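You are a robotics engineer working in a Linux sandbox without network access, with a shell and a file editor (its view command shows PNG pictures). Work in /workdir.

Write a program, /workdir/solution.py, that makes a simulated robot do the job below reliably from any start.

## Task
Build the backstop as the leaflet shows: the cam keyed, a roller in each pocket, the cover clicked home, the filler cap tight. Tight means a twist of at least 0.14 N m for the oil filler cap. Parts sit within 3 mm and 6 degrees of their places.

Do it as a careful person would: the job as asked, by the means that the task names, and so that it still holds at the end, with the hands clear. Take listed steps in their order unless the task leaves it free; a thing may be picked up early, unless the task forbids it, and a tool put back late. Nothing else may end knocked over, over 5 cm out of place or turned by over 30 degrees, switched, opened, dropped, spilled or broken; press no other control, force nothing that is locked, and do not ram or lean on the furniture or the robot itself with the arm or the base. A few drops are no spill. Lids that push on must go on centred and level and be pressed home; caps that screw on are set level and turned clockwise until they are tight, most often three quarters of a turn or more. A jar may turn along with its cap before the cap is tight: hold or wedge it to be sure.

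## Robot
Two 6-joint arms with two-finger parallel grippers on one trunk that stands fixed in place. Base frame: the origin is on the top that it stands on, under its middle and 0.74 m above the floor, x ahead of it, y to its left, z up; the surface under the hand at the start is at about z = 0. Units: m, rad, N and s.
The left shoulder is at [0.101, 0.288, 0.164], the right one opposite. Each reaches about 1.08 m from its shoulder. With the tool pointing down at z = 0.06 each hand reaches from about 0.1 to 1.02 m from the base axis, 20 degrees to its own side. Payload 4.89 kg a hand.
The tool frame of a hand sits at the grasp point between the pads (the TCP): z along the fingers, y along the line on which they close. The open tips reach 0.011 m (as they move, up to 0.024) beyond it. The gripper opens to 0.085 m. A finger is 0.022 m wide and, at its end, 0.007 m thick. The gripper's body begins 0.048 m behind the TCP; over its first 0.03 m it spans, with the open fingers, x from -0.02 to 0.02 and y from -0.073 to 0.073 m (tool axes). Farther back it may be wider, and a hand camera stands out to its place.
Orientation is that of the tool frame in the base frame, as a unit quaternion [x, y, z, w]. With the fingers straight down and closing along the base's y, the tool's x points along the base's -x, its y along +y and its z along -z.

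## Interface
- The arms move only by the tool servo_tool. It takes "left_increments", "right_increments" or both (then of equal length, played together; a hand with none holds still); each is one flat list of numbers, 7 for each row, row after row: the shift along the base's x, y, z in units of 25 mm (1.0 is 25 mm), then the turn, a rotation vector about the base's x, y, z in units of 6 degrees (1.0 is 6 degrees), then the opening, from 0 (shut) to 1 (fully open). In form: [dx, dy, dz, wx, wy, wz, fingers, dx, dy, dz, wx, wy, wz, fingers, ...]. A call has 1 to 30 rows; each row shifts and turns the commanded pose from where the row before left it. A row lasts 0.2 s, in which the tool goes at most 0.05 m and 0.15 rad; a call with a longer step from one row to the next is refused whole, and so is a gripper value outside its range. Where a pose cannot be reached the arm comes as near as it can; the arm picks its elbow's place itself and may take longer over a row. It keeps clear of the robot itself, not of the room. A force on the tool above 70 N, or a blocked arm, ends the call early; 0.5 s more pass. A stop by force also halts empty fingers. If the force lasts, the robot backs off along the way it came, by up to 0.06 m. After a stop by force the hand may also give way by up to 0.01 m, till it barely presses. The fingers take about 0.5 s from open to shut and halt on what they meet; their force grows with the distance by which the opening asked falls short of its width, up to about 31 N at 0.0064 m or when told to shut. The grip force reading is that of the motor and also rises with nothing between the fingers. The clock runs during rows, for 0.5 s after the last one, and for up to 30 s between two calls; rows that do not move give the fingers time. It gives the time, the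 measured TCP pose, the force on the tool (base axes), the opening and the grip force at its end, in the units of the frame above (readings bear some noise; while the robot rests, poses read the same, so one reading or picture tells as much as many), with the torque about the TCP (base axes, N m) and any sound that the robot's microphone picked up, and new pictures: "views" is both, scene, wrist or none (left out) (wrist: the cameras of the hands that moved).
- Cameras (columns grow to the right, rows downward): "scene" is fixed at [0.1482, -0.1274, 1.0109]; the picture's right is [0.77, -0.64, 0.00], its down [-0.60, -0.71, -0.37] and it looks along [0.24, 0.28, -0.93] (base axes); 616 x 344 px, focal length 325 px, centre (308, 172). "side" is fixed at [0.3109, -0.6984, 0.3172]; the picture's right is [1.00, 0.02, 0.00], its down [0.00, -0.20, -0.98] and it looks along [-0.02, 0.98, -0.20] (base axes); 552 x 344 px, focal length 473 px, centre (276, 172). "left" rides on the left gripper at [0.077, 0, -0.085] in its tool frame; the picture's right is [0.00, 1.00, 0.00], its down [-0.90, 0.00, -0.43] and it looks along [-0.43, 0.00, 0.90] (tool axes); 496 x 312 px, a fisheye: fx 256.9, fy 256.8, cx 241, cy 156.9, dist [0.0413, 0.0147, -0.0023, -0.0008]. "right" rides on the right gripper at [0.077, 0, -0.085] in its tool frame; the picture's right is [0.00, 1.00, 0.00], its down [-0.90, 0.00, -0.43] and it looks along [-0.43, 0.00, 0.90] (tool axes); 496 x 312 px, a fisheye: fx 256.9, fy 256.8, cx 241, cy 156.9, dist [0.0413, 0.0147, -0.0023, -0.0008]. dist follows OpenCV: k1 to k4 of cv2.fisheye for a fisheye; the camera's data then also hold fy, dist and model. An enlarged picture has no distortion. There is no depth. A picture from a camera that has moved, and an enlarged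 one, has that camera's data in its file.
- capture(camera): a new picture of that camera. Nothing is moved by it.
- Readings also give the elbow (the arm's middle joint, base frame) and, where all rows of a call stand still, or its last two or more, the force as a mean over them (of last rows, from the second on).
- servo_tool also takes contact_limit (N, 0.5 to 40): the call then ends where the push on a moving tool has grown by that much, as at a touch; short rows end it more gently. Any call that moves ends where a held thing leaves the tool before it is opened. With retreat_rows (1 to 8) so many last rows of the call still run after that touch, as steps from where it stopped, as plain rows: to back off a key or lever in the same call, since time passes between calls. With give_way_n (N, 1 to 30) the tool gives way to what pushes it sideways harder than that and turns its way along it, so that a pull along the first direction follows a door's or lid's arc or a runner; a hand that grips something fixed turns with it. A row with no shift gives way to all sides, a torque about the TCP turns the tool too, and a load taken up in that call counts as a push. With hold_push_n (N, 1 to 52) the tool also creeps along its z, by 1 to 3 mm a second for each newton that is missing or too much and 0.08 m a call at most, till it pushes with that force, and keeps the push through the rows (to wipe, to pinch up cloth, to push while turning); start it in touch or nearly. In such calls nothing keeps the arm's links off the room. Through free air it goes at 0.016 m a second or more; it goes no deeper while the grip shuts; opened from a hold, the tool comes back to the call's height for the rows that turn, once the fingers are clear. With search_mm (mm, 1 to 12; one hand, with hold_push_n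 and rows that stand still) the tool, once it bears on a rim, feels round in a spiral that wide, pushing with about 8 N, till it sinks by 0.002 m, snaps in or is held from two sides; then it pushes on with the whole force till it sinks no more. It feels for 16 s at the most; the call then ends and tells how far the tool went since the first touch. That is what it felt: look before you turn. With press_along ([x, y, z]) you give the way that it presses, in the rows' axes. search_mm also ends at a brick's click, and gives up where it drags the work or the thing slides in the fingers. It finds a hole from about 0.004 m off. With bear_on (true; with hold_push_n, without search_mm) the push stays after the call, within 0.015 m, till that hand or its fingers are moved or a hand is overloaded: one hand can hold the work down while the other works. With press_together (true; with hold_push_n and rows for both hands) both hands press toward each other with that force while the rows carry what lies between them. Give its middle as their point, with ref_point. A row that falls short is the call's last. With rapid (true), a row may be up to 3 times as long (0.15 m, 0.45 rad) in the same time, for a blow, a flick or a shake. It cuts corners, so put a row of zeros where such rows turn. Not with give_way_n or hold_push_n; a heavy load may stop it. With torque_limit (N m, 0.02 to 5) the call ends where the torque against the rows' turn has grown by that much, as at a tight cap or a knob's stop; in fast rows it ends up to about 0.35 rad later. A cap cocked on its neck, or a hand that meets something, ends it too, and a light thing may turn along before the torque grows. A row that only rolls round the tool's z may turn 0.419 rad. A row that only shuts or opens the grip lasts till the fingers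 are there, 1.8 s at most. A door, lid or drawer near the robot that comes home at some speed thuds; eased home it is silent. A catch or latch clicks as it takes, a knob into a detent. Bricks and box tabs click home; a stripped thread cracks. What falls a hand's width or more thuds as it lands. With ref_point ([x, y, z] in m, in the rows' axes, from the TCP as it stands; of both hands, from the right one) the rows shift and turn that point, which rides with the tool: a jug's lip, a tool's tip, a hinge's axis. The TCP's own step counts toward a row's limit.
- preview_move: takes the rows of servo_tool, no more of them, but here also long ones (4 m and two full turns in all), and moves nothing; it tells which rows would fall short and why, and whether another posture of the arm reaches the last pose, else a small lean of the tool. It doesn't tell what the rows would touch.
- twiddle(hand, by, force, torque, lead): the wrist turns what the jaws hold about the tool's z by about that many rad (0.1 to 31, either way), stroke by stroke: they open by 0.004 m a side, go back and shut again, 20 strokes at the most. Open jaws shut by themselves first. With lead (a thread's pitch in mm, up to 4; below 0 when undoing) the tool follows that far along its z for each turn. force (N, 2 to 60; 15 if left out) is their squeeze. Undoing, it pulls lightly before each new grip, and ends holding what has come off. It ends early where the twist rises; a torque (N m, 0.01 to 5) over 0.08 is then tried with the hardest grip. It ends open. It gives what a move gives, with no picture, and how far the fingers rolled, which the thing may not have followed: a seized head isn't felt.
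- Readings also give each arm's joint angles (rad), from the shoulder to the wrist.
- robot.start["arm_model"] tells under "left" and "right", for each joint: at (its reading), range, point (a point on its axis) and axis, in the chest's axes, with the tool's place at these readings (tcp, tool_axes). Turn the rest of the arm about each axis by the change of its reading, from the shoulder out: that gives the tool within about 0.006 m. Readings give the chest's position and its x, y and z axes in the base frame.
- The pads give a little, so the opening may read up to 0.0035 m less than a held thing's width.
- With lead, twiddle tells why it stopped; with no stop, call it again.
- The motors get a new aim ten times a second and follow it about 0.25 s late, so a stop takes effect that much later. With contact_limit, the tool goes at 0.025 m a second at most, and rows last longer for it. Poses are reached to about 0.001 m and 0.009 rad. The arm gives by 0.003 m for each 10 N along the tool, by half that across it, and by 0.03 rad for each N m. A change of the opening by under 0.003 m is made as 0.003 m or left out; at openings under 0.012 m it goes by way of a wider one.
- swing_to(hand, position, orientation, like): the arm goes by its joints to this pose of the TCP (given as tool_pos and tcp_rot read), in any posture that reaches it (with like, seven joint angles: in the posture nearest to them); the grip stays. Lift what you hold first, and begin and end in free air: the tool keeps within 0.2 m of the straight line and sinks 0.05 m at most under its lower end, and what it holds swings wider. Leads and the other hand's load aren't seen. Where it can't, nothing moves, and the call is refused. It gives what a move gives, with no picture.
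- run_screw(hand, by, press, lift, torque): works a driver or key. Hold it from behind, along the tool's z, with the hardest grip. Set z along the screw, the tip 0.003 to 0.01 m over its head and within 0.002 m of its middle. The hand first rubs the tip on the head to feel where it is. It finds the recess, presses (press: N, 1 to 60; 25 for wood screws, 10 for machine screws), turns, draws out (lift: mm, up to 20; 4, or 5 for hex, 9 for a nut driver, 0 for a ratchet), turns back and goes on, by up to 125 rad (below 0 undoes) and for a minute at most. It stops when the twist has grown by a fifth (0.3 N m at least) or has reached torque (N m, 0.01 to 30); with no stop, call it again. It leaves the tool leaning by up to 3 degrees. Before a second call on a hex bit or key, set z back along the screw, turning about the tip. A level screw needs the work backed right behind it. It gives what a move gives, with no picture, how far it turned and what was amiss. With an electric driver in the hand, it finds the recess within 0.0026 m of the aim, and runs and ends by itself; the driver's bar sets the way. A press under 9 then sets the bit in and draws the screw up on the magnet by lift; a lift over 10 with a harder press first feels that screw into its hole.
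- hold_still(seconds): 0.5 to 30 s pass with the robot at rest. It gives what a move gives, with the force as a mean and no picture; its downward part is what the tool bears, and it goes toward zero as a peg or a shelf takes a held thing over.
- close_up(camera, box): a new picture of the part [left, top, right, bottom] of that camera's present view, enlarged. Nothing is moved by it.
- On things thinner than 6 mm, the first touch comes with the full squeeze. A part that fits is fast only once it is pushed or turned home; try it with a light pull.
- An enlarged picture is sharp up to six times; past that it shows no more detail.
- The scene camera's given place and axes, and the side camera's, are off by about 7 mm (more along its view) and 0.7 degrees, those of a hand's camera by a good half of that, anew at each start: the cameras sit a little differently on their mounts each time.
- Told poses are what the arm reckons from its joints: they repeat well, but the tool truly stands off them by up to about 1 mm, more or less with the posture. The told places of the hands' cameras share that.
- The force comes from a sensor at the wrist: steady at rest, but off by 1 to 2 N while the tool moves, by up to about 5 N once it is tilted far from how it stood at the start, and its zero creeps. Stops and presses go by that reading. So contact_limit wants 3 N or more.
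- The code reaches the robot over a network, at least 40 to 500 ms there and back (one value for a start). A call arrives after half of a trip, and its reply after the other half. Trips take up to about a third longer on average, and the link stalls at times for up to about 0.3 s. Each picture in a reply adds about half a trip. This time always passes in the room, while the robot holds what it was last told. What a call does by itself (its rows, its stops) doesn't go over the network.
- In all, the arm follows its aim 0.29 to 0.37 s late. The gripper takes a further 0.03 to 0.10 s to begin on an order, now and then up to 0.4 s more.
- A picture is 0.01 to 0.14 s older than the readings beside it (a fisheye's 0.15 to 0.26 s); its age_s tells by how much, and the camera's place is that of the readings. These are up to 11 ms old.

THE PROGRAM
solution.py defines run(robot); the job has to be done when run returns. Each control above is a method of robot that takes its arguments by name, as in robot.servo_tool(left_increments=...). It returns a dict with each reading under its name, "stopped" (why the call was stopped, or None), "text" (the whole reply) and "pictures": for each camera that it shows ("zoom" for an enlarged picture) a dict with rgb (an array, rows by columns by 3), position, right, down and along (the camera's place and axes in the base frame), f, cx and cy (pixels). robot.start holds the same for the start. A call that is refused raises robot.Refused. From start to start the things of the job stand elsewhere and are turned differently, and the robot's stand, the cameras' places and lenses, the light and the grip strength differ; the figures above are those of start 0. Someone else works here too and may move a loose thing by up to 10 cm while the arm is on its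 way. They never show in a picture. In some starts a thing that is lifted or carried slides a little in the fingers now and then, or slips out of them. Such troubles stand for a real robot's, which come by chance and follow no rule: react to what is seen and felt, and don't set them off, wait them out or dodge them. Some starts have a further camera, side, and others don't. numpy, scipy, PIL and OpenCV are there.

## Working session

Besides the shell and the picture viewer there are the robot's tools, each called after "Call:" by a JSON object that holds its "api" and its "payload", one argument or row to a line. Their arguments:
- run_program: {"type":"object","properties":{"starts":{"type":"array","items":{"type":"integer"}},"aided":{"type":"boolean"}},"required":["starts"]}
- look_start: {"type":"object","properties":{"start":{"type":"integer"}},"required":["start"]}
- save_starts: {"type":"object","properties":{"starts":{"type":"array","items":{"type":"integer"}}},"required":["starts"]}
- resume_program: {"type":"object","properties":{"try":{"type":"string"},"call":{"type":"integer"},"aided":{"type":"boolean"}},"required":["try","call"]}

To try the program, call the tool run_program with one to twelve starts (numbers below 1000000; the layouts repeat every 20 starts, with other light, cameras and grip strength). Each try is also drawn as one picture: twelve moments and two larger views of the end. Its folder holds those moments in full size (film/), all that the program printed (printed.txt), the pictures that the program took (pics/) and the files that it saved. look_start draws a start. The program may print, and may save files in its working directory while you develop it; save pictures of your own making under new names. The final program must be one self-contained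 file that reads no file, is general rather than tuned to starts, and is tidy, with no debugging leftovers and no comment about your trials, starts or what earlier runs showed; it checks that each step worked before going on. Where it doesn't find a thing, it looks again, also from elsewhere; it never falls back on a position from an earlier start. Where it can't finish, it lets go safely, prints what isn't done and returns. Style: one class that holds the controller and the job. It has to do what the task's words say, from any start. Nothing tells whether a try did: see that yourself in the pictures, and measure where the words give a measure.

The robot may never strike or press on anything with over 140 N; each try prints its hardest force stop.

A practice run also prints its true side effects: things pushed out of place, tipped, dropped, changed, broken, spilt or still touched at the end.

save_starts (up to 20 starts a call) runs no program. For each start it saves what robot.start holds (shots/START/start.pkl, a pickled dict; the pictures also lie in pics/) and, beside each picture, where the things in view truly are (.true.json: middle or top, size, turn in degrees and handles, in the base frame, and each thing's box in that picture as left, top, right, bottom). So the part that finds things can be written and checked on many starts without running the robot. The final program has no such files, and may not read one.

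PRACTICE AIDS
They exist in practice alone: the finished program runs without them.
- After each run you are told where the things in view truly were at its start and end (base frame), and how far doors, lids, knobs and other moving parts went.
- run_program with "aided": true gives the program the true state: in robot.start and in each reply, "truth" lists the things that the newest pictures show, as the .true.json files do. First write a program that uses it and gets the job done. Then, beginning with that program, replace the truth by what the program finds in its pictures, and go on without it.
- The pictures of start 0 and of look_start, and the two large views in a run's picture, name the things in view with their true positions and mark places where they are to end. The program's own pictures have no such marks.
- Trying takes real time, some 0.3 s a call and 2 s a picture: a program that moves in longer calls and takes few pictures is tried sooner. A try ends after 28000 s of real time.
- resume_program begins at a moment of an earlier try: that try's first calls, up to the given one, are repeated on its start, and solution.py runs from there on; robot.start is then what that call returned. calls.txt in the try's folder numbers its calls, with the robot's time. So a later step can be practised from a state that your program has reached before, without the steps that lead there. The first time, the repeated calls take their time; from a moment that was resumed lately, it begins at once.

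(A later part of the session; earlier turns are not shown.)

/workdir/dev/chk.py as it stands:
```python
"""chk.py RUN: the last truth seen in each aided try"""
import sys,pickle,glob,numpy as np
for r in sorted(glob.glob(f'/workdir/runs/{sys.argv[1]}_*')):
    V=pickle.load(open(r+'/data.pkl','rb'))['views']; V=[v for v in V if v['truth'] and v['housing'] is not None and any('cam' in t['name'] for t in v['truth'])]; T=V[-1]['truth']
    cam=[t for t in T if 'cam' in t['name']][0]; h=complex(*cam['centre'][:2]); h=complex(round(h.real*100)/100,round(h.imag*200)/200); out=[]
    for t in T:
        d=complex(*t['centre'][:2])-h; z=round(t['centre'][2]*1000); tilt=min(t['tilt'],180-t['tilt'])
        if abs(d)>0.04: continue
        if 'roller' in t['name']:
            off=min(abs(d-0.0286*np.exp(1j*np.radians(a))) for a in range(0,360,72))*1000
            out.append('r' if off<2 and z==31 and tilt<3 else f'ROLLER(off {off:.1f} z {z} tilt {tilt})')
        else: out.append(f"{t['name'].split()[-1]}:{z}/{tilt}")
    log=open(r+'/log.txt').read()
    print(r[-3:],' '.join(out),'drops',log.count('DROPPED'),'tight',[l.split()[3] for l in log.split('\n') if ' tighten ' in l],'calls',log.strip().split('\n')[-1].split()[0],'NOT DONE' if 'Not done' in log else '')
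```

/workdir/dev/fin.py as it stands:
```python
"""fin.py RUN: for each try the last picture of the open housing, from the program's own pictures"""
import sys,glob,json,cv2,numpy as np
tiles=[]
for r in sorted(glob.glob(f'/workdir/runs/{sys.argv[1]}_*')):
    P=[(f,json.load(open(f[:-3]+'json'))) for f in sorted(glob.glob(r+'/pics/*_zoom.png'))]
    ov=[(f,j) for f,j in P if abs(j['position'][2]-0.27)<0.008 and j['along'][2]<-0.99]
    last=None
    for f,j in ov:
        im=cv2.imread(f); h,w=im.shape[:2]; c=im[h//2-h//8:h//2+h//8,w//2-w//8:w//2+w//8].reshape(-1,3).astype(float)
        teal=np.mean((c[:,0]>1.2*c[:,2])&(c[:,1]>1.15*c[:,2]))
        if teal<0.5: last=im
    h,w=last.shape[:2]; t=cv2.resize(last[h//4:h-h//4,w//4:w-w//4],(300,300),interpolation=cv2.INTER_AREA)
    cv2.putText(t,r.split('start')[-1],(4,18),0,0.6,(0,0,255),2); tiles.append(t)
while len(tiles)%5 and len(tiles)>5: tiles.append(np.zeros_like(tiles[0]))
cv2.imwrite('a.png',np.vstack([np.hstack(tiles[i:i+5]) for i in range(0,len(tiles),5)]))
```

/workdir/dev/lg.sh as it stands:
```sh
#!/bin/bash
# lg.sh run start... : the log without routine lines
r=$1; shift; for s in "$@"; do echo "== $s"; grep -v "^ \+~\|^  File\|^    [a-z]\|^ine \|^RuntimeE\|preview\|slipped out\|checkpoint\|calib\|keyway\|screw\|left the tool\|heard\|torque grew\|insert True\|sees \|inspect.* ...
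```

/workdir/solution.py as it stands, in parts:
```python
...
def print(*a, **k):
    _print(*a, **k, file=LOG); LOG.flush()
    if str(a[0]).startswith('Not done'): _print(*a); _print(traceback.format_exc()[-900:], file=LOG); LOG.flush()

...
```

Call:
{"api": "run_program", "payload": {
  "starts": [572,573,574,575,576,577,578,579,587,592,595,598],
  "aided": true
}}

```text
start 572: the program ran to its end; ended at 714 s after 465 calls; force stops 0; side effects: none; picture: runs/055_start572/film.png
truly, at the start (base frame, m): star cam middle [0.257, 0.216, 0.017], turned -175.0 degrees; black shaft key middle [0.38, 0.165, 0.022], turned -90.0 degrees; clutch roller middle [0.185, -0.186, 0.013], turned 164.0 degrees; clutch roller middle [0.218, 0.092, 0.013], turned -68.0 degrees; clutch roller middle [0.172, 0.044, 0.013], turned -37.0 degrees; clutch roller middle [0.462, 0.07, 0.013], turned -86.0 degrees; clutch roller middle [0.197, -0.099, 0.013], turned -3.0 degrees; backstop cover middle [0.351, 0.346, 0.014], turned -50.0 degrees; oil filler cap middle [0.375, -0.2, 0.012], turned -21.0 degrees; masking tape middle [0.59, -0.355, 0.013], turned -90.0 degrees; backstop leaflet middle [0.603, 0.013, 0.133], turned -86.0 degrees; wire brush middle [0.61, 0.445, 0.02], turned -110.0 degrees
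truly, at the end (base frame, m): star cam middle [0.34, 0.045, 0.035], turned -90.0 degrees; black shaft key middle [0.328, 0.045, 0.042], turned -91.0 degrees; clutch roller middle [0.35, 0.072, 0.031], turned 93.0 degrees; clutch roller middle [0.317, 0.062, 0.031], turned -159.0 degrees; clutch roller middle [0.317, 0.029, 0.031], turned -43.0 degrees; clutch roller middle [0.369, 0.044, 0.031], turned 10.0 degrees; clutch roller middle [0.349, 0.018, 0.031], turned 98.0 degrees; backstop cover middle [0.34, 0.045, 0.058], turned -53.0 degrees; oil filler cap middle [0.34, 0.045, 0.075], turned 152.0 degrees; wire brush middle [0.61, 0.445, 0.02], turned -110.0 degrees; masking tape middle [0.59, -0.355, 0.013], turned -90.0 degrees

start 573: the program ran to its end; ended at 771 s after 464 calls; force stops 0; side effects: none; picture: runs/055_start573/film.png
truly, at the start (base frame, m): star cam middle [0.34, 0.238, 0.017], turned 89.0 degrees; black shaft key middle [0.43, 0.215, 0.022], turned -90.0 degrees; clutch roller middle [0.136, -0.165, 0.013], turned -41.0 degrees; clutch roller middle [0.51, 0.214, 0.013], turned -138.0 degrees; clutch roller middle [0.436, -0.199, 0.013], turned 89.0 degrees; clutch roller middle [0.38, -0.224, 0.013], turned 161.0 degrees; clutch roller middle [0.221, -0.057, 0.013], turned 17.0 degrees; backstop cover middle [0.454, 0.306, 0.014], turned -102.0 degrees; oil filler cap middle [0.484, -0.101, 0.012], turned 99.0 degrees; backstop leaflet middle [0.649, 0.036, 0.133], turned -87.0 degrees; masking tape middle [0.64, -0.305, 0.013], turned -90.0 degrees; wire brush middle [0.66, 0.495, 0.02], turned -110.0 degrees
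truly, at the end (base frame, m): star cam middle [0.389, 0.095, 0.035], turned -90.0 degrees; black shaft key middle [0.377, 0.095, 0.042], turned -90.0 degrees; clutch roller middle [0.399, 0.067, 0.031], turned 108.0 degrees; clutch roller middle [0.399, 0.122, 0.031], turned -16.0 degrees; clutch roller middle [0.419, 0.095, 0.031], turned -8.0 degrees; clutch roller middle [0.367, 0.112, 0.031], turned -146.0 degrees; clutch roller middle [0.366, 0.078, 0.031], turned 46.0 degrees; backstop cover middle [0.39, 0.095, 0.058], turned -107.0 degrees; oil filler cap middle [0.39, 0.095, 0.075], turned -83.0 degrees; wire brush middle [0.66, 0.495, 0.02], turned -110.0 degrees

start 574: the program ran to its end; ended at 958 s after 517 calls; force stops 0; side effects: none; picture: runs/055_start574/film.png
truly, at the start (base frame, m): star cam middle [0.228, -0.012, 0.017], turned 92.0 degrees; black shaft key middle [0.43, 0.215, 0.022], turned -90.0 degrees; clutch roller middle [0.277, -0.24, 0.013], turned -113.0 degrees; clutch roller middle [0.477, -0.146, 0.013], turned 18.0 degrees; clutch roller middle [0.232, -0.222, 0.013], turned -69.0 degrees; clutch roller middle [0.497, 0.015, 0.013], turned -57.0 degrees; clutch roller middle [0.492, 0.095, 0.013], turned -144.0 degrees; backstop cover middle [0.454, 0.339, 0.014], turned -152.0 degrees; oil filler cap middle [0.41, -0.211, 0.012], turned 46.0 degrees; backstop leaflet middle [0.659, 0.062, 0.133], turned -91.0 degrees; masking tape middle [0.64, -0.305, 0.013], turned -90.0 degrees
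truly, at the end (base frame, m): star cam middle [0.389, 0.095, 0.035], turned -90.0 degrees; black shaft key middle [0.377, 0.095, 0.042], turned -90.0 degrees; clutch roller middle [0.399, 0.123, 0.031], turned 105.0 degrees; clutch roller middle [0.366, 0.079, 0.031], turned 73.0 degrees; clutch roller middle [0.367, 0.112, 0.031], turned -52.0 degrees; clutch roller middle [0.399, 0.068, 0.031], turned -43.0 degrees; clutch roller middle [0.418, 0.094, 0.031], turned -53.0 degrees; backstop cover middle [0.39, 0.095, 0.058], turned -159.0 degrees; oil filler cap middle [0.39, 0.095, 0.075], turned -143.0 degrees; wire brush middle [0.66, 0.495, 0.02], turned -110.0 degrees

start 575: the program ran to its end; ended at 934 s after 467 calls; force stops 0; side effects: none; picture: runs/055_start575/film.png
truly, at the start (base frame, m): star cam middle [0.166, 0.188, 0.017], turned 174.0 degrees; black shaft key middle [0.38, 0.115, 0.022], turned -90.0 degrees; clutch roller middle [0.209, -0.019, 0.013], turned -167.0 degrees; clutch roller middle [0.217, 0.119, 0.013], turned 172.0 degrees; clutch roller middle [0.211, 0.084, 0.013], turned 154.0 degrees; clutch roller middle [0.234, -0.087, 0.013], turned -24.0 degrees; clutch roller middle [0.41, -0.118, 0.013], turned -2.0 degrees; backstop cover middle [0.344, 0.204, 0.014], turned -60.0 degrees; oil filler cap middle [0.158, -0.194, 0.012], turned -40.0 degrees; backstop leaflet middle [0.571, 0.022, 0.133], turned -82.0 degrees; wire brush middle [0.61, 0.395, 0.02], turned -110.0 degrees; masking tape middle [0.59, -0.405, 0.013], turned -90.0 degrees
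truly, at the end (base frame, m): star cam middle [0.34, -0.005, 0.035], turned -89.0 degrees; black shaft key middle [0.328, -0.005, 0.042], turned -89.0 degrees; clutch roller middle [0.349, -0.033, 0.031], turned -58.0 degrees; clutch roller middle [0.317, 0.011, 0.031], turned 115.0 degrees; clutch roller middle [0.317, -0.021, 0.031], turned 139.0 degrees; clutch roller middle [0.369, -0.005, 0.031], turned -163.0 degrees; clutch roller middle [0.349, 0.022, 0.031], turned -6.0 degrees; backstop cover middle [0.34, -0.005, 0.058], turned -66.0 degrees; oil filler cap middle [0.34, -0.005, 0.075], turned -23.0 degrees; wire brush middle [0.61, 0.395, 0.02], turned -110.0 degrees

start 576: the program ran to its end; ended at 1005 s after 545 calls; force stops 0; side effects: none; picture: runs/055_start576/film.png
truly, at the start (base frame, m): star cam middle [0.168, -0.01, 0.017], turned -56.0 degrees; black shaft key middle [0.38, 0.165, 0.022], turned -90.0 degrees; clutch roller middle [0.315, -0.158, 0.013], turned 150.0 degrees; clutch roller middle [0.24, 0.027, 0.013], turned -28.0 degrees; clutch roller middle [0.17, 0.115, 0.013], turned 118.0 degrees; clutch roller middle [0.446, -0.111, 0.013], turned -169.0 degrees; clutch roller middle [0.206, -0.142, 0.013], turned 177.0 degrees; backstop cover middle [0.212, 0.284, 0.014], turned 8.0 degrees; oil filler cap middle [0.414, 0.179, 0.012], turned 79.0 degrees; masking tape middle [0.59, -0.355, 0.013], turned -90.0 degrees; wire brush middle [0.61, 0.445, 0.02], turned -110.0 degrees; backstop leaflet middle [0.582, 0.044, 0.133], turned -87.0 degrees
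truly, at the end (base frame, m): star cam middle [0.339, 0.045, 0.035], turned -90.0 degrees; black shaft key middle [0.327, 0.045, 0.042], turned -90.0 degrees; clutch roller middle [0.35, 0.072, 0.031], turned 34.0 degrees; clutch roller middle [0.316, 0.028, 0.031], turned -92.0 degrees; clutch roller middle [0.348, 0.018, 0.031], turned -120.0 degrees; clutch roller middle [0.368, 0.044, 0.031], turned 36.0 degrees; backstop cover middle [0.34, 0.045, 0.058], turned 0.0 degrees; oil filler cap middle [0.34, 0.045, 0.075], turned 151.0 degrees; wire brush middle [0.61, 0.445, 0.02], turned -110.0 degrees; masking tape middle [0.59, -0.355, 0.013], turned -90.0 degrees

start 577: the program ran to its end; ended at 810 s after 452 calls; force stops 0; side effects: none; picture: runs/055_start577/film.png
truly, at the start (base frame, m): star cam middle [0.179, 0.183, 0.017], turned 11.0 degrees; black shaft key middle [0.43, 0.215, 0.022], turned -90.0 degrees; clutch roller middle [0.158, -0.182, 0.013], turned 45.0 degrees; clutch roller middle [0.26, 0.045, 0.013], turned 54.0 degrees; clutch roller middle [0.486, -0.073, 0.013], turned -79.0 degrees; clutch roller middle [0.517, 0.04, 0.013], turned -124.0 degrees; clutch roller middle [0.271, 0.002, 0.013], turned -24.0 degrees; backstop cover middle [0.324, 0.39, 0.014], turned -47.0 degrees; oil filler cap middle [0.511, 0.164, 0.012], turned 126.0 degrees; backstop leaflet middle [0.655, 0.125, 0.133], turned -92.0 degrees; masking tape middle [0.64, -0.305, 0.013], turned -90.0 degrees; wire brush middle [0.66, 0.495, 0.02], turned -110.0 degrees
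truly, at the end (base frame, m): star cam middle [0.389, 0.095, 0.035], turned -90.0 degrees; black shaft key middle [0.378, 0.095, 0.042], turned -90.0 degrees; clutch roller middle [0.368, 0.113, 0.031], turned 15.0 degrees; clutch roller middle [0.366, 0.079, 0.031], turned -5.0 degrees; clutch roller middle [0.4, 0.122, 0.031], turned -147.0 degrees; clutch roller middle [0.418, 0.094, 0.031], turned -30.0 degrees; clutch roller middle [0.398, 0.067, 0.031], turned -13.0 degrees; backstop cover middle [0.39, 0.095, 0.058], turned -52.0 degrees; oil filler cap middle [0.39, 0.095, 0.075], turned 102.0 degrees; wire brush middle [0.66, 0.495, 0.02], turned -110.0 degrees

start 578: the program ran to its end; ended at 930 s after 534 calls; force stops 0; side effects: none; picture: runs/055_start578/film.png
truly, at the start (base frame, m): star cam middle [0.219, 0.1, 0.017], turned -50.0 degrees; black shaft key middle [0.43, 0.115, 0.022], turned -90.0 degrees; clutch roller middle [0.473, 0.13, 0.006], turned -95.0 degrees; clutch roller middle [0.304, -0.096, 0.013], turned -158.0 degrees; clutch roller middle [0.198, -0.227, 0.013], turned -123.0 degrees; clutch roller middle [0.365, -0.122, 0.013], turned -99.0 degrees; clutch roller middle [0.395, -0.108, 0.013], turned 92.0 degrees; backstop cover middle [0.359, 0.265, 0.014], turned -77.0 degrees; oil filler cap middle [0.399, -0.235, 0.012], turned 137.0 degrees; backstop leaflet middle [0.607, -0.108, 0.133], turned -98.0 degrees; masking tape middle [0.64, -0.405, 0.013], turned -90.0 degrees; wire brush middle [0.66, 0.395, 0.02], turned -110.0 degrees
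truly, at the end (base frame, m): star cam middle [0.389, -0.005, 0.035], turned -90.0 degrees; black shaft key middle [0.377, -0.005, 0.042], turned -90.0 degrees; clutch roller middle [0.4, 0.022, 0.031], turned -100.0 degrees; clutch roller middle [0.366, -0.021, 0.031], turned -49.0 degrees; clutch roller middle [0.367, 0.013, 0.031], turned 131.0 degrees; clutch roller middle [0.418, -0.005, 0.031], turned 79.0 degrees; clutch roller middle [0.399, -0.032, 0.031], turned -167.0 degrees; backstop cover middle [0.39, -0.005, 0.058], turned -83.0 degrees; oil filler cap middle [0.39, -0.005, 0.075], turned -71.0 degrees; masking tape middle [0.64, -0.405, 0.013], turned -90.0 degrees; wire brush middle [0.66, 0.395, 0.02], turned -110.0 degrees

start 579: the program ran to its end; ended at 788 s after 499 calls; force stops 0; side effects: none; picture: runs/055_start579/film.png
truly, at the start (base frame, m): star cam middle [0.225, -0.059, 0.017], turned 135.0 degrees; black shaft key middle [0.43, 0.215, 0.022], turned -90.0 degrees; clutch roller middle [0.495, 0.089, 0.013], turned -34.0 degrees; clutch roller middle [0.464, 0.079, 0.013], turned -28.0 degrees; clutch roller middle [0.228, 0.174, 0.013], turned 143.0 degrees; clutch roller middle [0.419, -0.115, 0.013], turned 171.0 degrees; clutch roller middle [0.161, -0.165, 0.013], turned 146.0 degrees; backstop cover middle [0.288, 0.246, 0.014], turned 84.0 degrees; oil filler cap middle [0.489, 0.204, 0.012], turned 134.0 degrees; wire brush middle [0.66, 0.495, 0.02], turned -110.0 degrees; backstop leaflet middle [0.656, 0.126, 0.133], turned -91.0 degrees; masking tape middle [0.64, -0.305, 0.013], turned -90.0 degrees
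truly, at the end (base frame, m): star cam middle [0.39, 0.095, 0.035], turned -89.0 degrees; black shaft key middle [0.378, 0.095, 0.042], turned -89.0 degrees; clutch roller middle [0.419, 0.094, 0.031], turned 103.0 degrees; clutch roller middle [0.399, 0.068, 0.031], turned 76.0 degrees; clutch roller middle [0.367, 0.112, 0.031], turned 101.0 degrees; clutch roller middle [0.367, 0.078, 0.031], turned -91.0 degrees; clutch roller middle [0.399, 0.123, 0.031], turned 83.0 degrees; backstop cover middle [0.39, 0.095, 0.058], turned 78.0 degrees; oil filler cap middle [0.39, 0.095, 0.075], turned 98.0 degrees; wire brush middle [0.66, 0.495, 0.02], turned -110.0 degrees

start 587: the program ran to its end; ended at 966 s after 577 calls; force stops 0; side effects: none; picture: runs/055_start587/film.png
truly, at the start (base frame, m): star cam middle [0.075, 0.119, 0.017], turned -58.0 degrees; black shaft key middle [0.33, 0.165, 0.022], turned -90.0 degrees; clutch roller middle [0.369, 0.213, 0.013], turned 39.0 degrees; clutch roller middle [0.383, -0.145, 0.013], turned 48.0 degrees; clutch roller middle [0.095, -0.145, 0.013], turned -88.0 degrees; clutch roller middle [0.142, -0.293, 0.013], turned -54.0 degrees; clutch roller middle [0.244, -0.374, 0.013], turned 94.0 degrees; backstop cover middle [0.398, 0.365, 0.014], turned 122.0 degrees; oil filler cap middle [0.333, -0.057, 0.012], turned 103.0 degrees; backstop leaflet middle [0.532, 0.021, 0.133], turned -90.0 degrees; masking tape middle [0.54, -0.355, 0.013], turned -90.0 degrees; wire brush middle [0.56, 0.445, 0.02], turned -110.0 degrees
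truly, at the end (base frame, m): star cam middle [0.289, 0.045, 0.035], turned -90.0 degrees; black shaft key middle [0.277, 0.045, 0.042], turned -90.0 degrees; clutch roller middle [0.3, 0.072, 0.031], turned -167.0 degrees; clutch roller middle [0.298, 0.017, 0.031], turned 116.0 degrees; clutch roller middle [0.267, 0.063, 0.031], turned -96.0 degrees; clutch roller middle [0.319, 0.045, 0.031], turned -83.0 degrees; backstop cover middle [0.29, 0.045, 0.058], turned 117.0 degrees; oil filler cap middle [0.29, 0.045, 0.075], turned -14.0 degrees; wire brush middle [0.56, 0.445, 0.02], turned -110.0 degrees; masking tape middle [0.54, -0.355, 0.013], turned -90.0 degrees

start 592: the program ran to its end; ended at 1366 s after 913 calls; force stops 0; side effects: stop filler on the floor; picture: runs/055_start592/film.png
truly, at the start (base frame, m): star cam middle [0.257, 0.216, 0.017], turned -175.0 degrees; black shaft key middle [0.38, 0.165, 0.022], turned -90.0 degrees; clutch roller middle [0.185, -0.186, 0.013], turned 164.0 degrees; clutch roller middle [0.218, 0.092, 0.013], turned -68.0 degrees; clutch roller middle [0.172, 0.044, 0.013], turned -37.0 degrees; clutch roller middle [0.462, 0.07, 0.013], turned -86.0 degrees; clutch roller middle [0.197, -0.099, 0.013], turned -3.0 degrees; backstop cover middle [0.351, 0.346, 0.014], turned -50.0 degrees; oil filler cap middle [0.375, -0.2, 0.012], turned -21.0 degrees; backstop leaflet middle [0.603, 0.013, 0.133], turned -86.0 degrees; masking tape middle [0.59, -0.355, 0.013], turned -90.0 degrees; wire brush middle [0.61, 0.445, 0.02], turned -110.0 degrees
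truly, at the end (base frame, m): 
Not done: cap (no cap was found within reach).

start 595: the program ran to its end; ended at 890 s after 479 calls; force stops 0; side effects: none; picture: runs/055_start595/film.png
truly, at the start (base frame, m): star cam middle [0.166, 0.188, 0.017], turned 174.0 degrees; black shaft key middle [0.38, 0.115, 0.022], turned -90.0 degrees; clutch roller middle [0.209, -0.019, 0.013], turned -167.0 degrees; clutch roller middle [0.217, 0.119, 0.013], turned 172.0 degrees; clutch roller middle [0.211, 0.084, 0.013], turned 154.0 degrees; clutch roller middle [0.234, -0.087, 0.013], turned -24.0 degrees; clutch roller middle [0.41, -0.118, 0.013], turned -2.0 degrees; backstop cover middle [0.344, 0.204, 0.014], turned -60.0 degrees; oil filler cap middle [0.158, -0.194, 0.012], turned -40.0 degrees; backstop leaflet middle [0.571, 0.022, 0.133], turned -82.0 degrees; wire brush middle [0.61, 0.395, 0.02], turned -110.0 degrees; masking tape middle [0.59, -0.405, 0.013], turned -90.0 degrees
truly, at the end (base frame, m): star cam middle [0.339, -0.005, 0.035], turned -89.0 degrees; black shaft key middle [0.327, -0.005, 0.042], turned -89.0 degrees; clutch roller middle [0.317, -0.022, 0.031], turned -131.0 degrees; clutch roller middle [0.317, 0.012, 0.031], turned 109.0 degrees; clutch roller middle [0.35, 0.022, 0.031], turned -5.0 degrees; clutch roller middle [0.349, -0.032, 0.031], turned 126.0 degrees; clutch roller middle [0.368, -0.005, 0.031], turned -77.0 degrees; backstop cover middle [0.34, -0.005, 0.058], turned -66.0 degrees; oil filler cap middle [0.34, -0.005, 0.075], turned -23.0 degrees; wire brush middle [0.61, 0.395, 0.02], turned -110.0 degrees

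start 598: the program ran to its end; ended at 1020 s after 669 calls; force stops 0; side effects: none; picture: runs/055_start598/film.png
truly, at the start (base frame, m): star cam middle [0.219, 0.1, 0.017], turned -50.0 degrees; black shaft key middle [0.43, 0.115, 0.022], turned -90.0 degrees; clutch roller middle [0.473, 0.129, 0.006], turned -95.0 degrees; clutch roller middle [0.304, -0.096, 0.013], turned -158.0 degrees; clutch roller middle [0.198, -0.227, 0.013], turned -123.0 degrees; clutch roller middle [0.365, -0.122, 0.013], turned -99.0 degrees; clutch roller middle [0.395, -0.108, 0.013], turned 92.0 degrees; backstop cover middle [0.36, 0.265, 0.014], turned -77.0 degrees; oil filler cap middle [0.399, -0.235, 0.012], turned 137.0 degrees; backstop leaflet middle [0.607, -0.108, 0.133], turned -98.0 degrees; masking tape middle [0.64, -0.405, 0.013], turned -90.0 degrees; wire brush middle [0.66, 0.395, 0.02], turned -110.0 degrees
truly, at the end (base frame, m): star cam middle [0.389, -0.005, 0.035], turned -90.0 degrees; black shaft key middle [0.377, -0.005, 0.042], turned -90.0 degrees; clutch roller middle [0.4, 0.022, 0.031], turned -118.0 degrees; clutch roller middle [0.367, -0.022, 0.031], turned -47.0 degrees; clutch roller middle [0.367, 0.012, 0.031], turned -156.0 degrees; clutch roller middle [0.418, -0.005, 0.031], turned -51.0 degrees; clutch roller middle [0.398, -0.033, 0.031], turned -161.0 degrees; backstop cover middle [0.39, -0.005, 0.058], turned -83.0 degrees; oil filler cap middle [0.39, -0.005, 0.075], turned -32.0 degrees; masking tape middle [0.64, -0.405, 0.013], turned -90.0 degrees; wire brush middle [0.66, 0.395, 0.02], turned -110.0 degrees
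```

```bash
cd /workdir/dev && python chk.py 055 && sed -n '/install cap/,$p' ../runs/055_start592/log.txt | cut -c1-150 | head -30; W=800 ./lg.sh 055 598
```

```text
572 cam:35/0 key:42/0 r r r r r cover:58/0 cap:79/0 drops 0 tight ['0.25'] calls [465] 
573 cam:35/0 key:42/1 r r r r r cover:58/0 cap:79/0 drops 0 tight ['0.31'] calls [464] 
574 cam:35/0 key:42/1 r r r r r cover:58/0 cap:79/0 drops 0 tight ['0.02', '0.297'] calls [517] 
575 cam:35/0 key:42/0 r r r r r cover:58/0 cap:79/0 drops 0 tight ['0.34'] calls [467] 
576 cam:35/0 key:42/0 r r r r r cover:58/0 cap:79/0 drops 0 tight ['0.44'] calls [545] 
577 cam:35/0 key:42/1 r r r r r cover:58/0 cap:79/0 drops 0 tight ['0.357'] calls [452] 
578 cam:35/0 key:42/1 r r r r r cover:58/0 cap:79/0 drops 0 tight ['0.387'] calls [534] 
579 cam:35/0 key:42/1 r r r r r cover:58/0 cap:79/0 drops 0 tight ['0.437'] calls [499] 
587 cam:35/0 key:42/0 r r r r r cover:58/0 cap:79/0 drops 0 tight ['0.307'] calls [577] 
592 cam:35/0 key:42/1 r r r r r drops 3 tight [] calls [913] NOT DONE
595 cam:35/0 key:42/0 r r r r r cover:58/0 cap:79/0 drops 0 tight ['0.353'] calls [479] 
598 cam:35/0 key:42/1 r r r r r cover:58/0 cap:79/0 drops 1 tight ['0.333'] calls [669] 
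[588] t=836 install cap
[599] t=855 inspect right cap (375.8,-199.1) -> ('(375.0,-199.7)', 0.0, 0.0, 0.0)
[609] t=867 pick cap True yaw 5 tilt 0 open 0.0295
   [610] 869.9 STOP servo_tool: stopped in row 11 (right hand): the held thing left the tool; the commanded pose is now th
The cap slipped out of the fingers.
[611] t=871 DROPPED at (367.6,-146.0) 154
   [612] heard: thud, thud
[740] t=1089 inspect left cap (385.8,172.5) -> None
[751] t=1104 pinch cap False at (45.9,127.4) n 391 yaw 2 tilt 0 z 41 open 0.0268
[791] t=1161 inspect right cap (258.1,-522.3) -> None
[798] t=1172 inspect left cap (385.7,172.8) -> None
[806] t=1185 pinch cap False at (45.5,127.7) n 406 yaw 32 tilt 0 z 41 open 0.0288
[888] t=1330 inspect right cap (249.8,-527.1) -> None
[895] t=1341 inspect left cap (385.5,167.7) -> None
[906] t=1356 pinch cap False at (45.3,122.6) n 465 yaw -29 tilt 0 z 41 open 0.0328
Not done: cap (no cap was found within reach).
Traceback (most recent call last):
  File "solution.py", line 1362, in run
    self.install(*steps[0])
    ~~~~~~~~~~~~^^^^^^^^^^^
  File "solution.py", line 1479, in install
    s.say('install', name); return super().install(name, *a)
                                   ~~~~~~~~~~~~~~~^^^^^^^^^^
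  File "solution.py", line 1162, in install
    arm = self.fetch(name)
  File "solution.py", line 1091, in fetch
    arm = self.take(name)
  File "solution.py", line 1086, in take
    raise RuntimeError(f"no {name} was found within reach")
RuntimeError: no cap was found within reach
== 598
82 install cam|102 got t0
install key|132 no(420,-167)|149 got t0
install roller|181 got t35
install roller|216 got t35
install roller|252 got t35|255 DROP|=(82,134) r 158 z 0.006 tilt 90|=(-40,-111) r 119 z 0.006 tilt 90|296 got t35
install roller|331 pinch roller True at (82,134) n 4 tilt 0 z 25 open 0.0115|331 got t0|337 down(476,212)t0|349 got t-40|355 down(548,188)t50|369 got t35
install roller|398 no(229,129)|403 no(195,118)|408 no(202,95)|413 no(233,86)|418 no(211,80)|469 pinch roller True at (-40,-113) n 4 tilt 0 z 25 open 0.0115|469 got t0|475 down(236,-100)t0|490 got t-40|496 down(212,-28)t50|511 got t35
install cover|546 got t0
install cap|584 got t0|658 tighten 0.333 28 0.33 [-0.7 -1.5  5.2]|669 end|
```

```bash
cd /workdir/dev && python - <<'EOF'
import ast,re,collections
src=open('main.py').read(); t=ast.parse(src)
names=collections.Counter(re.findall(r'[A-Za-z_]\w*',src))
for n in ast.walk(t):
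    if isinstance(n,(ast.FunctionDef,ast.ClassDef)) and names[n.name]<2: print('unused def',n.name)
    if isinstance(n,(ast.Import,ast.ImportFrom)):
        for a in n.names:
            if names[(a.asname or a.name)]<2: print('unused import',a.name)
    if isinstance(n,ast.FunctionDef):
        st={x.id for x in ast.walk(n) if isinstance(x,ast.Name) and isinstance(x.ctx,ast.Store)}|{a.arg for a in n.args.args}
        ld={x.id for x in ast.walk(n) if isinstance(x,ast.Name) and isinstance(x.ctx,ast.Load)}
        u=st-ld-{'_','self'}
        if u: print('unused in',n.name,u)
    if isinstance(n,ast.Attribute) and isinstance(n.ctx,ast.Store) and names[n.attr]<2: print('attr',n.attr)
for n in t.body:
    if isinstance(n,ast.ClassDef):
        for a in n.body:
            if isinstance(a,ast.Assign):
                for x in ast.walk(a.targets[0]):
                    if isinstance(x,ast.Name) and names[x.id]<2: print('unused const',x.id)
EOF
awk 'length>120 {print FNR": "$0}' main.py; grep -n "print(\|open(\|truth\|start [0-9]\|trial\|debug" main.py; cp main.py main_v9.py; cp main.py ../solution.py
```

```text
unused def __init__
227:                print(f"The {arm.load.name} slipped out of the fingers.")
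1264:                    print(f"Not done: a roller stands {abs(at - seat) / MM:.0f} mm off its place in its pocket.")
1365:            print(f"Not done: {', '.join(step[0] for step in steps)} ({error}).")
```

Call:
{"api": "run_program", "payload": {
  "starts": [7101,7102,7103,7104,7105,7110,7111,7112,7113,7114]
}}

```text
start 7101: the program ran to its end; ended at 770 s after 498 calls; force stops 0; side effects: none; picture: runs/056_start7101/film.png
truly, at the start (base frame, m): star cam middle [0.223, 0.202, 0.017], turned 146.0 degrees; black shaft key middle [0.38, 0.215, 0.022], turned -90.0 degrees; clutch roller middle [0.303, 0.25, 0.013], turned -51.0 degrees; clutch roller middle [0.202, 0.071, 0.013], turned -19.0 degrees; clutch roller middle [0.335, 0.211, 0.013], turned -87.0 degrees; clutch roller middle [0.357, -0.121, 0.013], turned -40.0 degrees; clutch roller middle [0.333, -0.03, 0.013], turned -108.0 degrees; backstop cover middle [0.354, 0.375, 0.014], turned -110.0 degrees; oil filler cap middle [0.307, -0.289, 0.012], turned 33.0 degrees; backstop leaflet middle [0.586, 0.066, 0.133], turned -90.0 degrees; wire brush middle [0.61, 0.495, 0.02], turned -110.0 degrees; masking tape middle [0.59, -0.305, 0.013], turned -90.0 degrees
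truly, at the end (base frame, m): star cam middle [0.339, 0.095, 0.035], turned -90.0 degrees; black shaft key middle [0.327, 0.095, 0.042], turned -90.0 degrees; clutch roller middle [0.349, 0.122, 0.031], turned 111.0 degrees; clutch roller middle [0.316, 0.079, 0.031], turned -29.0 degrees; clutch roller middle [0.317, 0.112, 0.031], turned -131.0 degrees; clutch roller middle [0.369, 0.094, 0.031], turned -126.0 degrees; clutch roller middle [0.349, 0.068, 0.031], turned 38.0 degrees; backstop cover middle [0.34, 0.095, 0.058], turned -116.0 degrees; oil filler cap middle [0.34, 0.095, 0.075], turned -155.0 degrees; wire brush middle [0.61, 0.495, 0.02], turned -110.0 degrees; masking tape middle [0.59, -0.305, 0.013], turned -90.0 degrees

start 7102: the program ran to its end; ended at 1014 s after 618 calls; force stops 0; side effects: none; picture: runs/056_start7102/film.png
truly, at the start (base frame, m): star cam middle [0.33, 0.43, 0.017], turned -171.0 degrees; black shaft key middle [0.38, 0.165, 0.022], turned -90.0 degrees; clutch roller middle [0.266, 0.26, 0.013], turned -130.0 degrees; clutch roller middle [0.467, 0.112, 0.013], turned 139.0 degrees; clutch roller middle [0.401, -0.059, 0.013], turned -40.0 degrees; clutch roller middle [0.15, 0.014, 0.013], turned -49.0 degrees; clutch roller middle [0.045, -0.142, 0.013], turned -143.0 degrees; backstop cover middle [0.377, 0.263, 0.014], turned -64.0 degrees; oil filler cap middle [0.373, -0.174, 0.012], turned 54.0 degrees; wire brush middle [0.61, 0.445, 0.02], turned -110.0 degrees; backstop leaflet middle [0.599, 0.03, 0.133], turned -87.0 degrees; masking tape middle [0.59, -0.355, 0.013], turned -90.0 degrees
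truly, at the end (base frame, m): star cam middle [0.34, 0.045, 0.035], turned -90.0 degrees; black shaft key middle [0.327, 0.045, 0.042], turned -90.0 degrees; clutch roller middle [0.35, 0.072, 0.031], turned -114.0 degrees; clutch roller middle [0.369, 0.045, 0.031], turned 110.0 degrees; clutch roller middle [0.348, 0.017, 0.031], turned 58.0 degrees; clutch roller middle [0.316, 0.029, 0.031], turned -93.0 degrees; backstop cover middle [0.34, 0.045, 0.058], turned -71.0 degrees; oil filler cap middle [0.34, 0.045, 0.075], turned -79.0 degrees; wire brush middle [0.61, 0.445, 0.02], turned -110.0 degrees; masking tape middle [0.59, -0.355, 0.013], turned -90.0 degrees
The roller slipped out of the fingers.

start 7103: the program ran to its end; ended at 719 s after 477 calls; force stops 0; side effects: none; picture: runs/056_start7103/film.png
truly, at the start (base frame, m): star cam middle [0.223, 0.086, 0.017], turned -95.0 degrees; black shaft key middle [0.43, 0.215, 0.022], turned -90.0 degrees; clutch roller middle [0.525, 0.065, 0.013], turned 70.0 degrees; clutch roller middle [0.463, 0.024, 0.013], turned -137.0 degrees; clutch roller middle [0.496, -0.091, 0.013], turned 13.0 degrees; clutch roller middle [0.489, 0.064, 0.013], turned -159.0 degrees; clutch roller middle [0.171, -0.095, 0.013], turned 157.0 degrees; backstop cover middle [0.48, 0.383, 0.014], turned -8.0 degrees; oil filler cap middle [0.229, -0.064, 0.012], turned 175.0 degrees; wire brush middle [0.66, 0.495, 0.02], turned -110.0 degrees; backstop leaflet middle [0.656, 0.03, 0.133], turned -88.0 degrees; masking tape middle [0.64, -0.305, 0.013], turned -90.0 degrees
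truly, at the end (base frame, m): star cam middle [0.389, 0.095, 0.035], turned -90.0 degrees; black shaft key middle [0.378, 0.095, 0.042], turned -90.0 degrees; clutch roller middle [0.419, 0.095, 0.031], turned 55.0 degrees; clutch roller middle [0.367, 0.079, 0.031], turned -75.0 degrees; clutch roller middle [0.399, 0.122, 0.031], turned -63.0 degrees; clutch roller middle [0.398, 0.067, 0.031], turned -129.0 degrees; clutch roller middle [0.367, 0.112, 0.031], turned 175.0 degrees; backstop cover middle [0.39, 0.095, 0.058], turned -13.0 degrees; oil filler cap middle [0.39, 0.095, 0.075], turned -15.0 degrees; wire brush middle [0.66, 0.495, 0.02], turned -110.0 degrees

start 7104: the program ran to its end; ended at 851 s after 532 calls; force stops 0; side effects: none; picture: runs/056_start7104/film.png
truly, at the start (base frame, m): star cam middle [0.239, 0.173, 0.017], turned -65.0 degrees; black shaft key middle [0.43, 0.215, 0.022], turned -90.0 degrees; clutch roller middle [0.24, 0.027, 0.013], turned 75.0 degrees; clutch roller middle [0.368, 0.223, 0.013], turned -61.0 degrees; clutch roller middle [0.294, -0.066, 0.013], turned -34.0 degrees; clutch roller middle [0.464, -0.238, 0.013], turned 34.0 degrees; clutch roller middle [0.404, -0.015, 0.013], turned -174.0 degrees; backstop cover middle [0.271, 0.412, 0.014], turned 88.0 degrees; oil filler cap middle [0.42, -0.185, 0.012], turned -62.0 degrees; backstop leaflet middle [0.584, 0.085, 0.133], turned -88.0 degrees; masking tape middle [0.64, -0.305, 0.013], turned -90.0 degrees; wire brush middle [0.66, 0.495, 0.02], turned -110.0 degrees
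truly, at the end (base frame, m): star cam middle [0.39, 0.095, 0.035], turned -90.0 degrees; black shaft key middle [0.378, 0.095, 0.042], turned -90.0 degrees; clutch roller middle [0.367, 0.079, 0.031], turned 20.0 degrees; clutch roller middle [0.399, 0.122, 0.031], turned 106.0 degrees; clutch roller middle [0.367, 0.113, 0.031], turned -47.0 degrees; clutch roller middle [0.419, 0.094, 0.031], turned -54.0 degrees; clutch roller middle [0.398, 0.068, 0.031], turned 6.0 degrees; backstop cover middle [0.39, 0.095, 0.058], turned 82.0 degrees; oil filler cap middle [0.39, 0.095, 0.075], turned -158.0 degrees; wire brush middle [0.66, 0.495, 0.02], turned -110.0 degrees

start 7105: the program ran to its end; ended at 1210 s after 838 calls; force stops 0; side effects: none; picture: runs/056_start7105/film.png
truly, at the start (base frame, m): star cam middle [0.233, 0.162, 0.017], turned 81.0 degrees; black shaft key middle [0.43, 0.215, 0.022], turned -90.0 degrees; clutch roller middle [0.525, 0.0, 0.013], turned -102.0 degrees; clutch roller middle [0.526, 0.048, 0.013], turned 119.0 degrees; clutch roller middle [0.153, -0.218, 0.013], turned -131.0 degrees; clutch roller middle [0.347, -0.043, 0.013], turned -43.0 degrees; clutch roller middle [0.4, -0.006, 0.013], turned -7.0 degrees; backstop cover middle [0.352, 0.3, 0.014], turned 147.0 degrees; oil filler cap middle [0.226, 0.035, 0.012], turned 29.0 degrees; backstop leaflet middle [0.662, 0.135, 0.133], turned -90.0 degrees; wire brush middle [0.66, 0.495, 0.02], turned -110.0 degrees; masking tape middle [0.64, -0.305, 0.013], turned -90.0 degrees
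truly, at the end (base frame, m): star cam middle [0.389, 0.095, 0.035], turned -89.0 degrees; black shaft key middle [0.377, 0.095, 0.042], turned -89.0 degrees; clutch roller middle [0.399, 0.068, 0.031], turned -76.0 degrees; clutch roller middle [0.419, 0.095, 0.031], turned -146.0 degrees; clutch roller middle [0.367, 0.113, 0.031], turned -162.0 degrees; clutch roller middle [0.399, 0.122, 0.031], turned -49.0 degrees; clutch roller middle [0.367, 0.078, 0.031], turned 119.0 degrees; backstop cover middle [0.39, 0.095, 0.058], turned 142.0 degrees; oil filler cap middle [0.39, 0.095, 0.075], turned 39.0 degrees; wire brush middle [0.66, 0.495, 0.02], turned -110.0 degrees
The cam slipped out of the fingers.
The roller slipped out of the fingers.
The roller slipped out of the fingers.

start 7110: the program ran to its end; ended at 911 s after 536 calls; force stops 0; side effects: none; picture: runs/056_start7110/film.png
truly, at the start (base frame, m): star cam middle [0.375, -0.009, 0.017], turned 45.0 degrees; black shaft key middle [0.43, 0.215, 0.022], turned -90.0 degrees; clutch roller middle [0.226, 0.198, 0.013], turned 123.0 degrees; clutch roller middle [0.482, -0.201, 0.013], turned 50.0 degrees; clutch roller middle [0.307, 0.2, 0.013], turned -89.0 degrees; clutch roller middle [0.481, 0.052, 0.013], turned 174.0 degrees; clutch roller middle [0.272, -0.108, 0.013], turned 127.0 degrees; backstop cover middle [0.497, 0.402, 0.014], turned 127.0 degrees; oil filler cap middle [0.259, 0.137, 0.012], turned -170.0 degrees; backstop leaflet middle [0.618, 0.088, 0.133], turned -88.0 degrees; wire brush middle [0.66, 0.495, 0.02], turned -110.0 degrees; masking tape middle [0.64, -0.305, 0.013], turned -90.0 degrees
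truly, at the end (base frame, m): star cam middle [0.389, 0.095, 0.035], turned -90.0 degrees; black shaft key middle [0.378, 0.095, 0.042], turned -90.0 degrees; clutch roller middle [0.366, 0.078, 0.031], turned 117.0 degrees; clutch roller middle [0.399, 0.122, 0.031], turned 32.0 degrees; clutch roller middle [0.367, 0.113, 0.031], turned -174.0 degrees; clutch roller middle [0.419, 0.095, 0.031], turned -178.0 degrees; clutch roller middle [0.398, 0.067, 0.031], turned 67.0 degrees; backstop cover middle [0.39, 0.095, 0.058], turned 121.0 degrees; oil filler cap middle [0.39, 0.095, 0.075], turned -69.0 degrees; wire brush middle [0.66, 0.495, 0.02], turned -110.0 degrees

start 7111: the program ran to its end; ended at 854 s after 535 calls; force stops 0; side effects: none; picture: runs/056_start7111/film.png
truly, at the start (base frame, m): star cam middle [0.218, 0.168, 0.017], turned 46.0 degrees; black shaft key middle [0.38, 0.165, 0.022], turned -90.0 degrees; clutch roller middle [0.368, 0.194, 0.013], turned -27.0 degrees; clutch roller middle [0.366, -0.167, 0.013], turned -55.0 degrees; clutch roller middle [0.32, -0.204, 0.013], turned -13.0 degrees; clutch roller middle [0.426, -0.207, 0.013], turned 30.0 degrees; clutch roller middle [0.163, -0.137, 0.013], turned 17.0 degrees; backstop cover middle [0.28, 0.309, 0.014], turned 152.0 degrees; oil filler cap middle [0.455, -0.122, 0.012], turned 130.0 degrees; backstop leaflet middle [0.605, 0.036, 0.133], turned -87.0 degrees; masking tape middle [0.59, -0.355, 0.013], turned -90.0 degrees; wire brush middle [0.61, 0.445, 0.02], turned -110.0 degrees
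truly, at the end (base frame, m): star cam middle [0.339, 0.045, 0.035], turned -90.0 degrees; black shaft key middle [0.327, 0.045, 0.042], turned -90.0 degrees; clutch roller middle [0.349, 0.072, 0.031], turned -65.0 degrees; clutch roller middle [0.349, 0.018, 0.031], turned 146.0 degrees; clutch roller middle [0.369, 0.044, 0.031], turned -169.0 degrees; clutch roller middle [0.317, 0.062, 0.031], turned 83.0 degrees; clutch roller middle [0.317, 0.028, 0.031], turned 48.0 degrees; backstop cover middle [0.34, 0.045, 0.058], turned 148.0 degrees; oil filler cap middle [0.34, 0.045, 0.075], turned 7.0 degrees; wire brush middle [0.61, 0.445, 0.02], turned -110.0 degrees; masking tape middle [0.59, -0.355, 0.013], turned -90.0 degrees

start 7112: the program ran to its end; ended at 831 s after 484 calls; force stops 0; side effects: none; picture: runs/056_start7112/film.png
truly, at the start (base frame, m): star cam middle [0.257, 0.216, 0.017], turned -175.0 degrees; black shaft key middle [0.38, 0.165, 0.022], turned -90.0 degrees; clutch roller middle [0.185, -0.186, 0.013], turned 164.0 degrees; clutch roller middle [0.218, 0.092, 0.013], turned -68.0 degrees; clutch roller middle [0.172, 0.044, 0.013], turned -37.0 degrees; clutch roller middle [0.462, 0.07, 0.013], turned -86.0 degrees; clutch roller middle [0.197, -0.099, 0.013], turned -3.0 degrees; backstop cover middle [0.351, 0.346, 0.014], turned -50.0 degrees; oil filler cap middle [0.375, -0.2, 0.012], turned -21.0 degrees; backstop leaflet middle [0.603, 0.013, 0.133], turned -86.0 degrees; masking tape middle [0.59, -0.355, 0.013], turned -90.0 degrees; wire brush middle [0.61, 0.445, 0.02], turned -110.0 degrees
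truly, at the end (base frame, m): star cam middle [0.339, 0.045, 0.035], turned -90.0 degrees; black shaft key middle [0.327, 0.045, 0.042], turned -90.0 degrees; clutch roller middle [0.349, 0.072, 0.031], turned 94.0 degrees; clutch roller middle [0.317, 0.062, 0.031], turned -158.0 degrees; clutch roller middle [0.317, 0.029, 0.031], turned -43.0 degrees; clutch roller middle [0.369, 0.045, 0.031], turned 17.0 degrees; clutch roller middle [0.348, 0.018, 0.031], turned 98.0 degrees; backstop cover middle [0.34, 0.045, 0.058], turned -55.0 degrees; oil filler cap middle [0.34, 0.045, 0.075], turned 149.0 degrees; wire brush middle [0.61, 0.445, 0.02], turned -110.0 degrees; masking tape middle [0.59, -0.355, 0.013], turned -90.0 degrees

start 7113: the program ran to its end; ended at 1137 s after 615 calls; force stops 0; side effects: none; picture: runs/056_start7113/film.png
truly, at the start (base frame, m): star cam middle [0.34, 0.238, 0.017], turned 89.0 degrees; black shaft key middle [0.43, 0.215, 0.022], turned -90.0 degrees; clutch roller middle [0.136, -0.165, 0.013], turned -41.0 degrees; clutch roller middle [0.51, 0.214, 0.013], turned -138.0 degrees; clutch roller middle [0.436, -0.199, 0.013], turned 89.0 degrees; clutch roller middle [0.38, -0.224, 0.013], turned 161.0 degrees; clutch roller middle [0.221, -0.057, 0.013], turned 17.0 degrees; backstop cover middle [0.454, 0.306, 0.014], turned -102.0 degrees; oil filler cap middle [0.484, -0.101, 0.012], turned 99.0 degrees; backstop leaflet middle [0.649, 0.036, 0.133], turned -87.0 degrees; masking tape middle [0.64, -0.305, 0.013], turned -90.0 degrees; wire brush middle [0.66, 0.495, 0.02], turned -110.0 degrees
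truly, at the end (base frame, m): star cam middle [0.389, 0.095, 0.035], turned -90.0 degrees; black shaft key middle [0.378, 0.095, 0.042], turned -89.0 degrees; clutch roller middle [0.366, 0.079, 0.031], turned -9.0 degrees; clutch roller middle [0.399, 0.122, 0.031], turned -17.0 degrees; clutch roller middle [0.399, 0.068, 0.031], turned -79.0 degrees; clutch roller middle [0.419, 0.094, 0.031], turned 73.0 degrees; clutch roller middle [0.367, 0.112, 0.031], turned -88.0 degrees; backstop cover middle [0.39, 0.095, 0.058], turned -111.0 degrees; oil filler cap middle [0.39, 0.095, 0.075], turned -87.0 degrees; wire brush middle [0.66, 0.495, 0.02], turned -110.0 degrees
The roller slipped out of the fingers.

start 7114: the program ran to its end; ended at 842 s after 485 calls; force stops 0; side effects: none; picture: runs/056_start7114/film.png
truly, at the start (base frame, m): star cam middle [0.228, -0.012, 0.017], turned 92.0 degrees; black shaft key middle [0.43, 0.215, 0.022], turned -90.0 degrees; clutch roller middle [0.277, -0.24, 0.013], turned -113.0 degrees; clutch roller middle [0.477, -0.146, 0.013], turned 18.0 degrees; clutch roller middle [0.232, -0.222, 0.013], turned -69.0 degrees; clutch roller middle [0.497, 0.015, 0.013], turned -57.0 degrees; clutch roller middle [0.492, 0.095, 0.013], turned -144.0 degrees; backstop cover middle [0.454, 0.339, 0.014], turned -152.0 degrees; oil filler cap middle [0.41, -0.211, 0.012], turned 46.0 degrees; backstop leaflet middle [0.659, 0.062, 0.133], turned -91.0 degrees; masking tape middle [0.64, -0.305, 0.013], turned -90.0 degrees; wire brush middle [0.66, 0.495, 0.02], turned -110.0 degrees
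truly, at the end (base frame, m): star cam middle [0.389, 0.095, 0.035], turned -90.0 degrees; black shaft key middle [0.377, 0.095, 0.042], turned -89.0 degrees; clutch roller middle [0.399, 0.122, 0.031], turned 114.0 degrees; clutch roller middle [0.367, 0.078, 0.031], turned 73.0 degrees; clutch roller middle [0.367, 0.112, 0.031], turned -52.0 degrees; clutch roller middle [0.398, 0.068, 0.031], turned -43.0 degrees; clutch roller middle [0.419, 0.095, 0.031], turned -54.0 degrees; backstop cover middle [0.39, 0.095, 0.058], turned -156.0 degrees; oil filler cap middle [0.39, 0.095, 0.075], turned -141.0 degrees; wire brush middle [0.66, 0.495, 0.02], turned -110.0 degrees
```

```bash
cd /workdir/dev && python fin.py 056 && cmp main.py ../solution.py && cmp ../solution.py ../runs/056_start7114/solution.py && echo same; grep -c "Not done" ../runs/056_*/printed.txt | tr '\n' ' '
```

```text
same
../runs/056_start7101/printed.txt:0 ../runs/056_start7102/printed.txt:0 ../runs/056_start7103/printed.txt:0 ../runs/056_start7104/printed.txt:0 ../runs/056_start7105/printed.txt:0 ../runs/056_start7110/printed.txt:0 ../runs/056_start7111/printed.txt:0 ../runs/056_start7112/printed.txt:0 ../runs/056_start7113/printed.txt:0 ../runs/056_start7114/printed.txt:0 
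```

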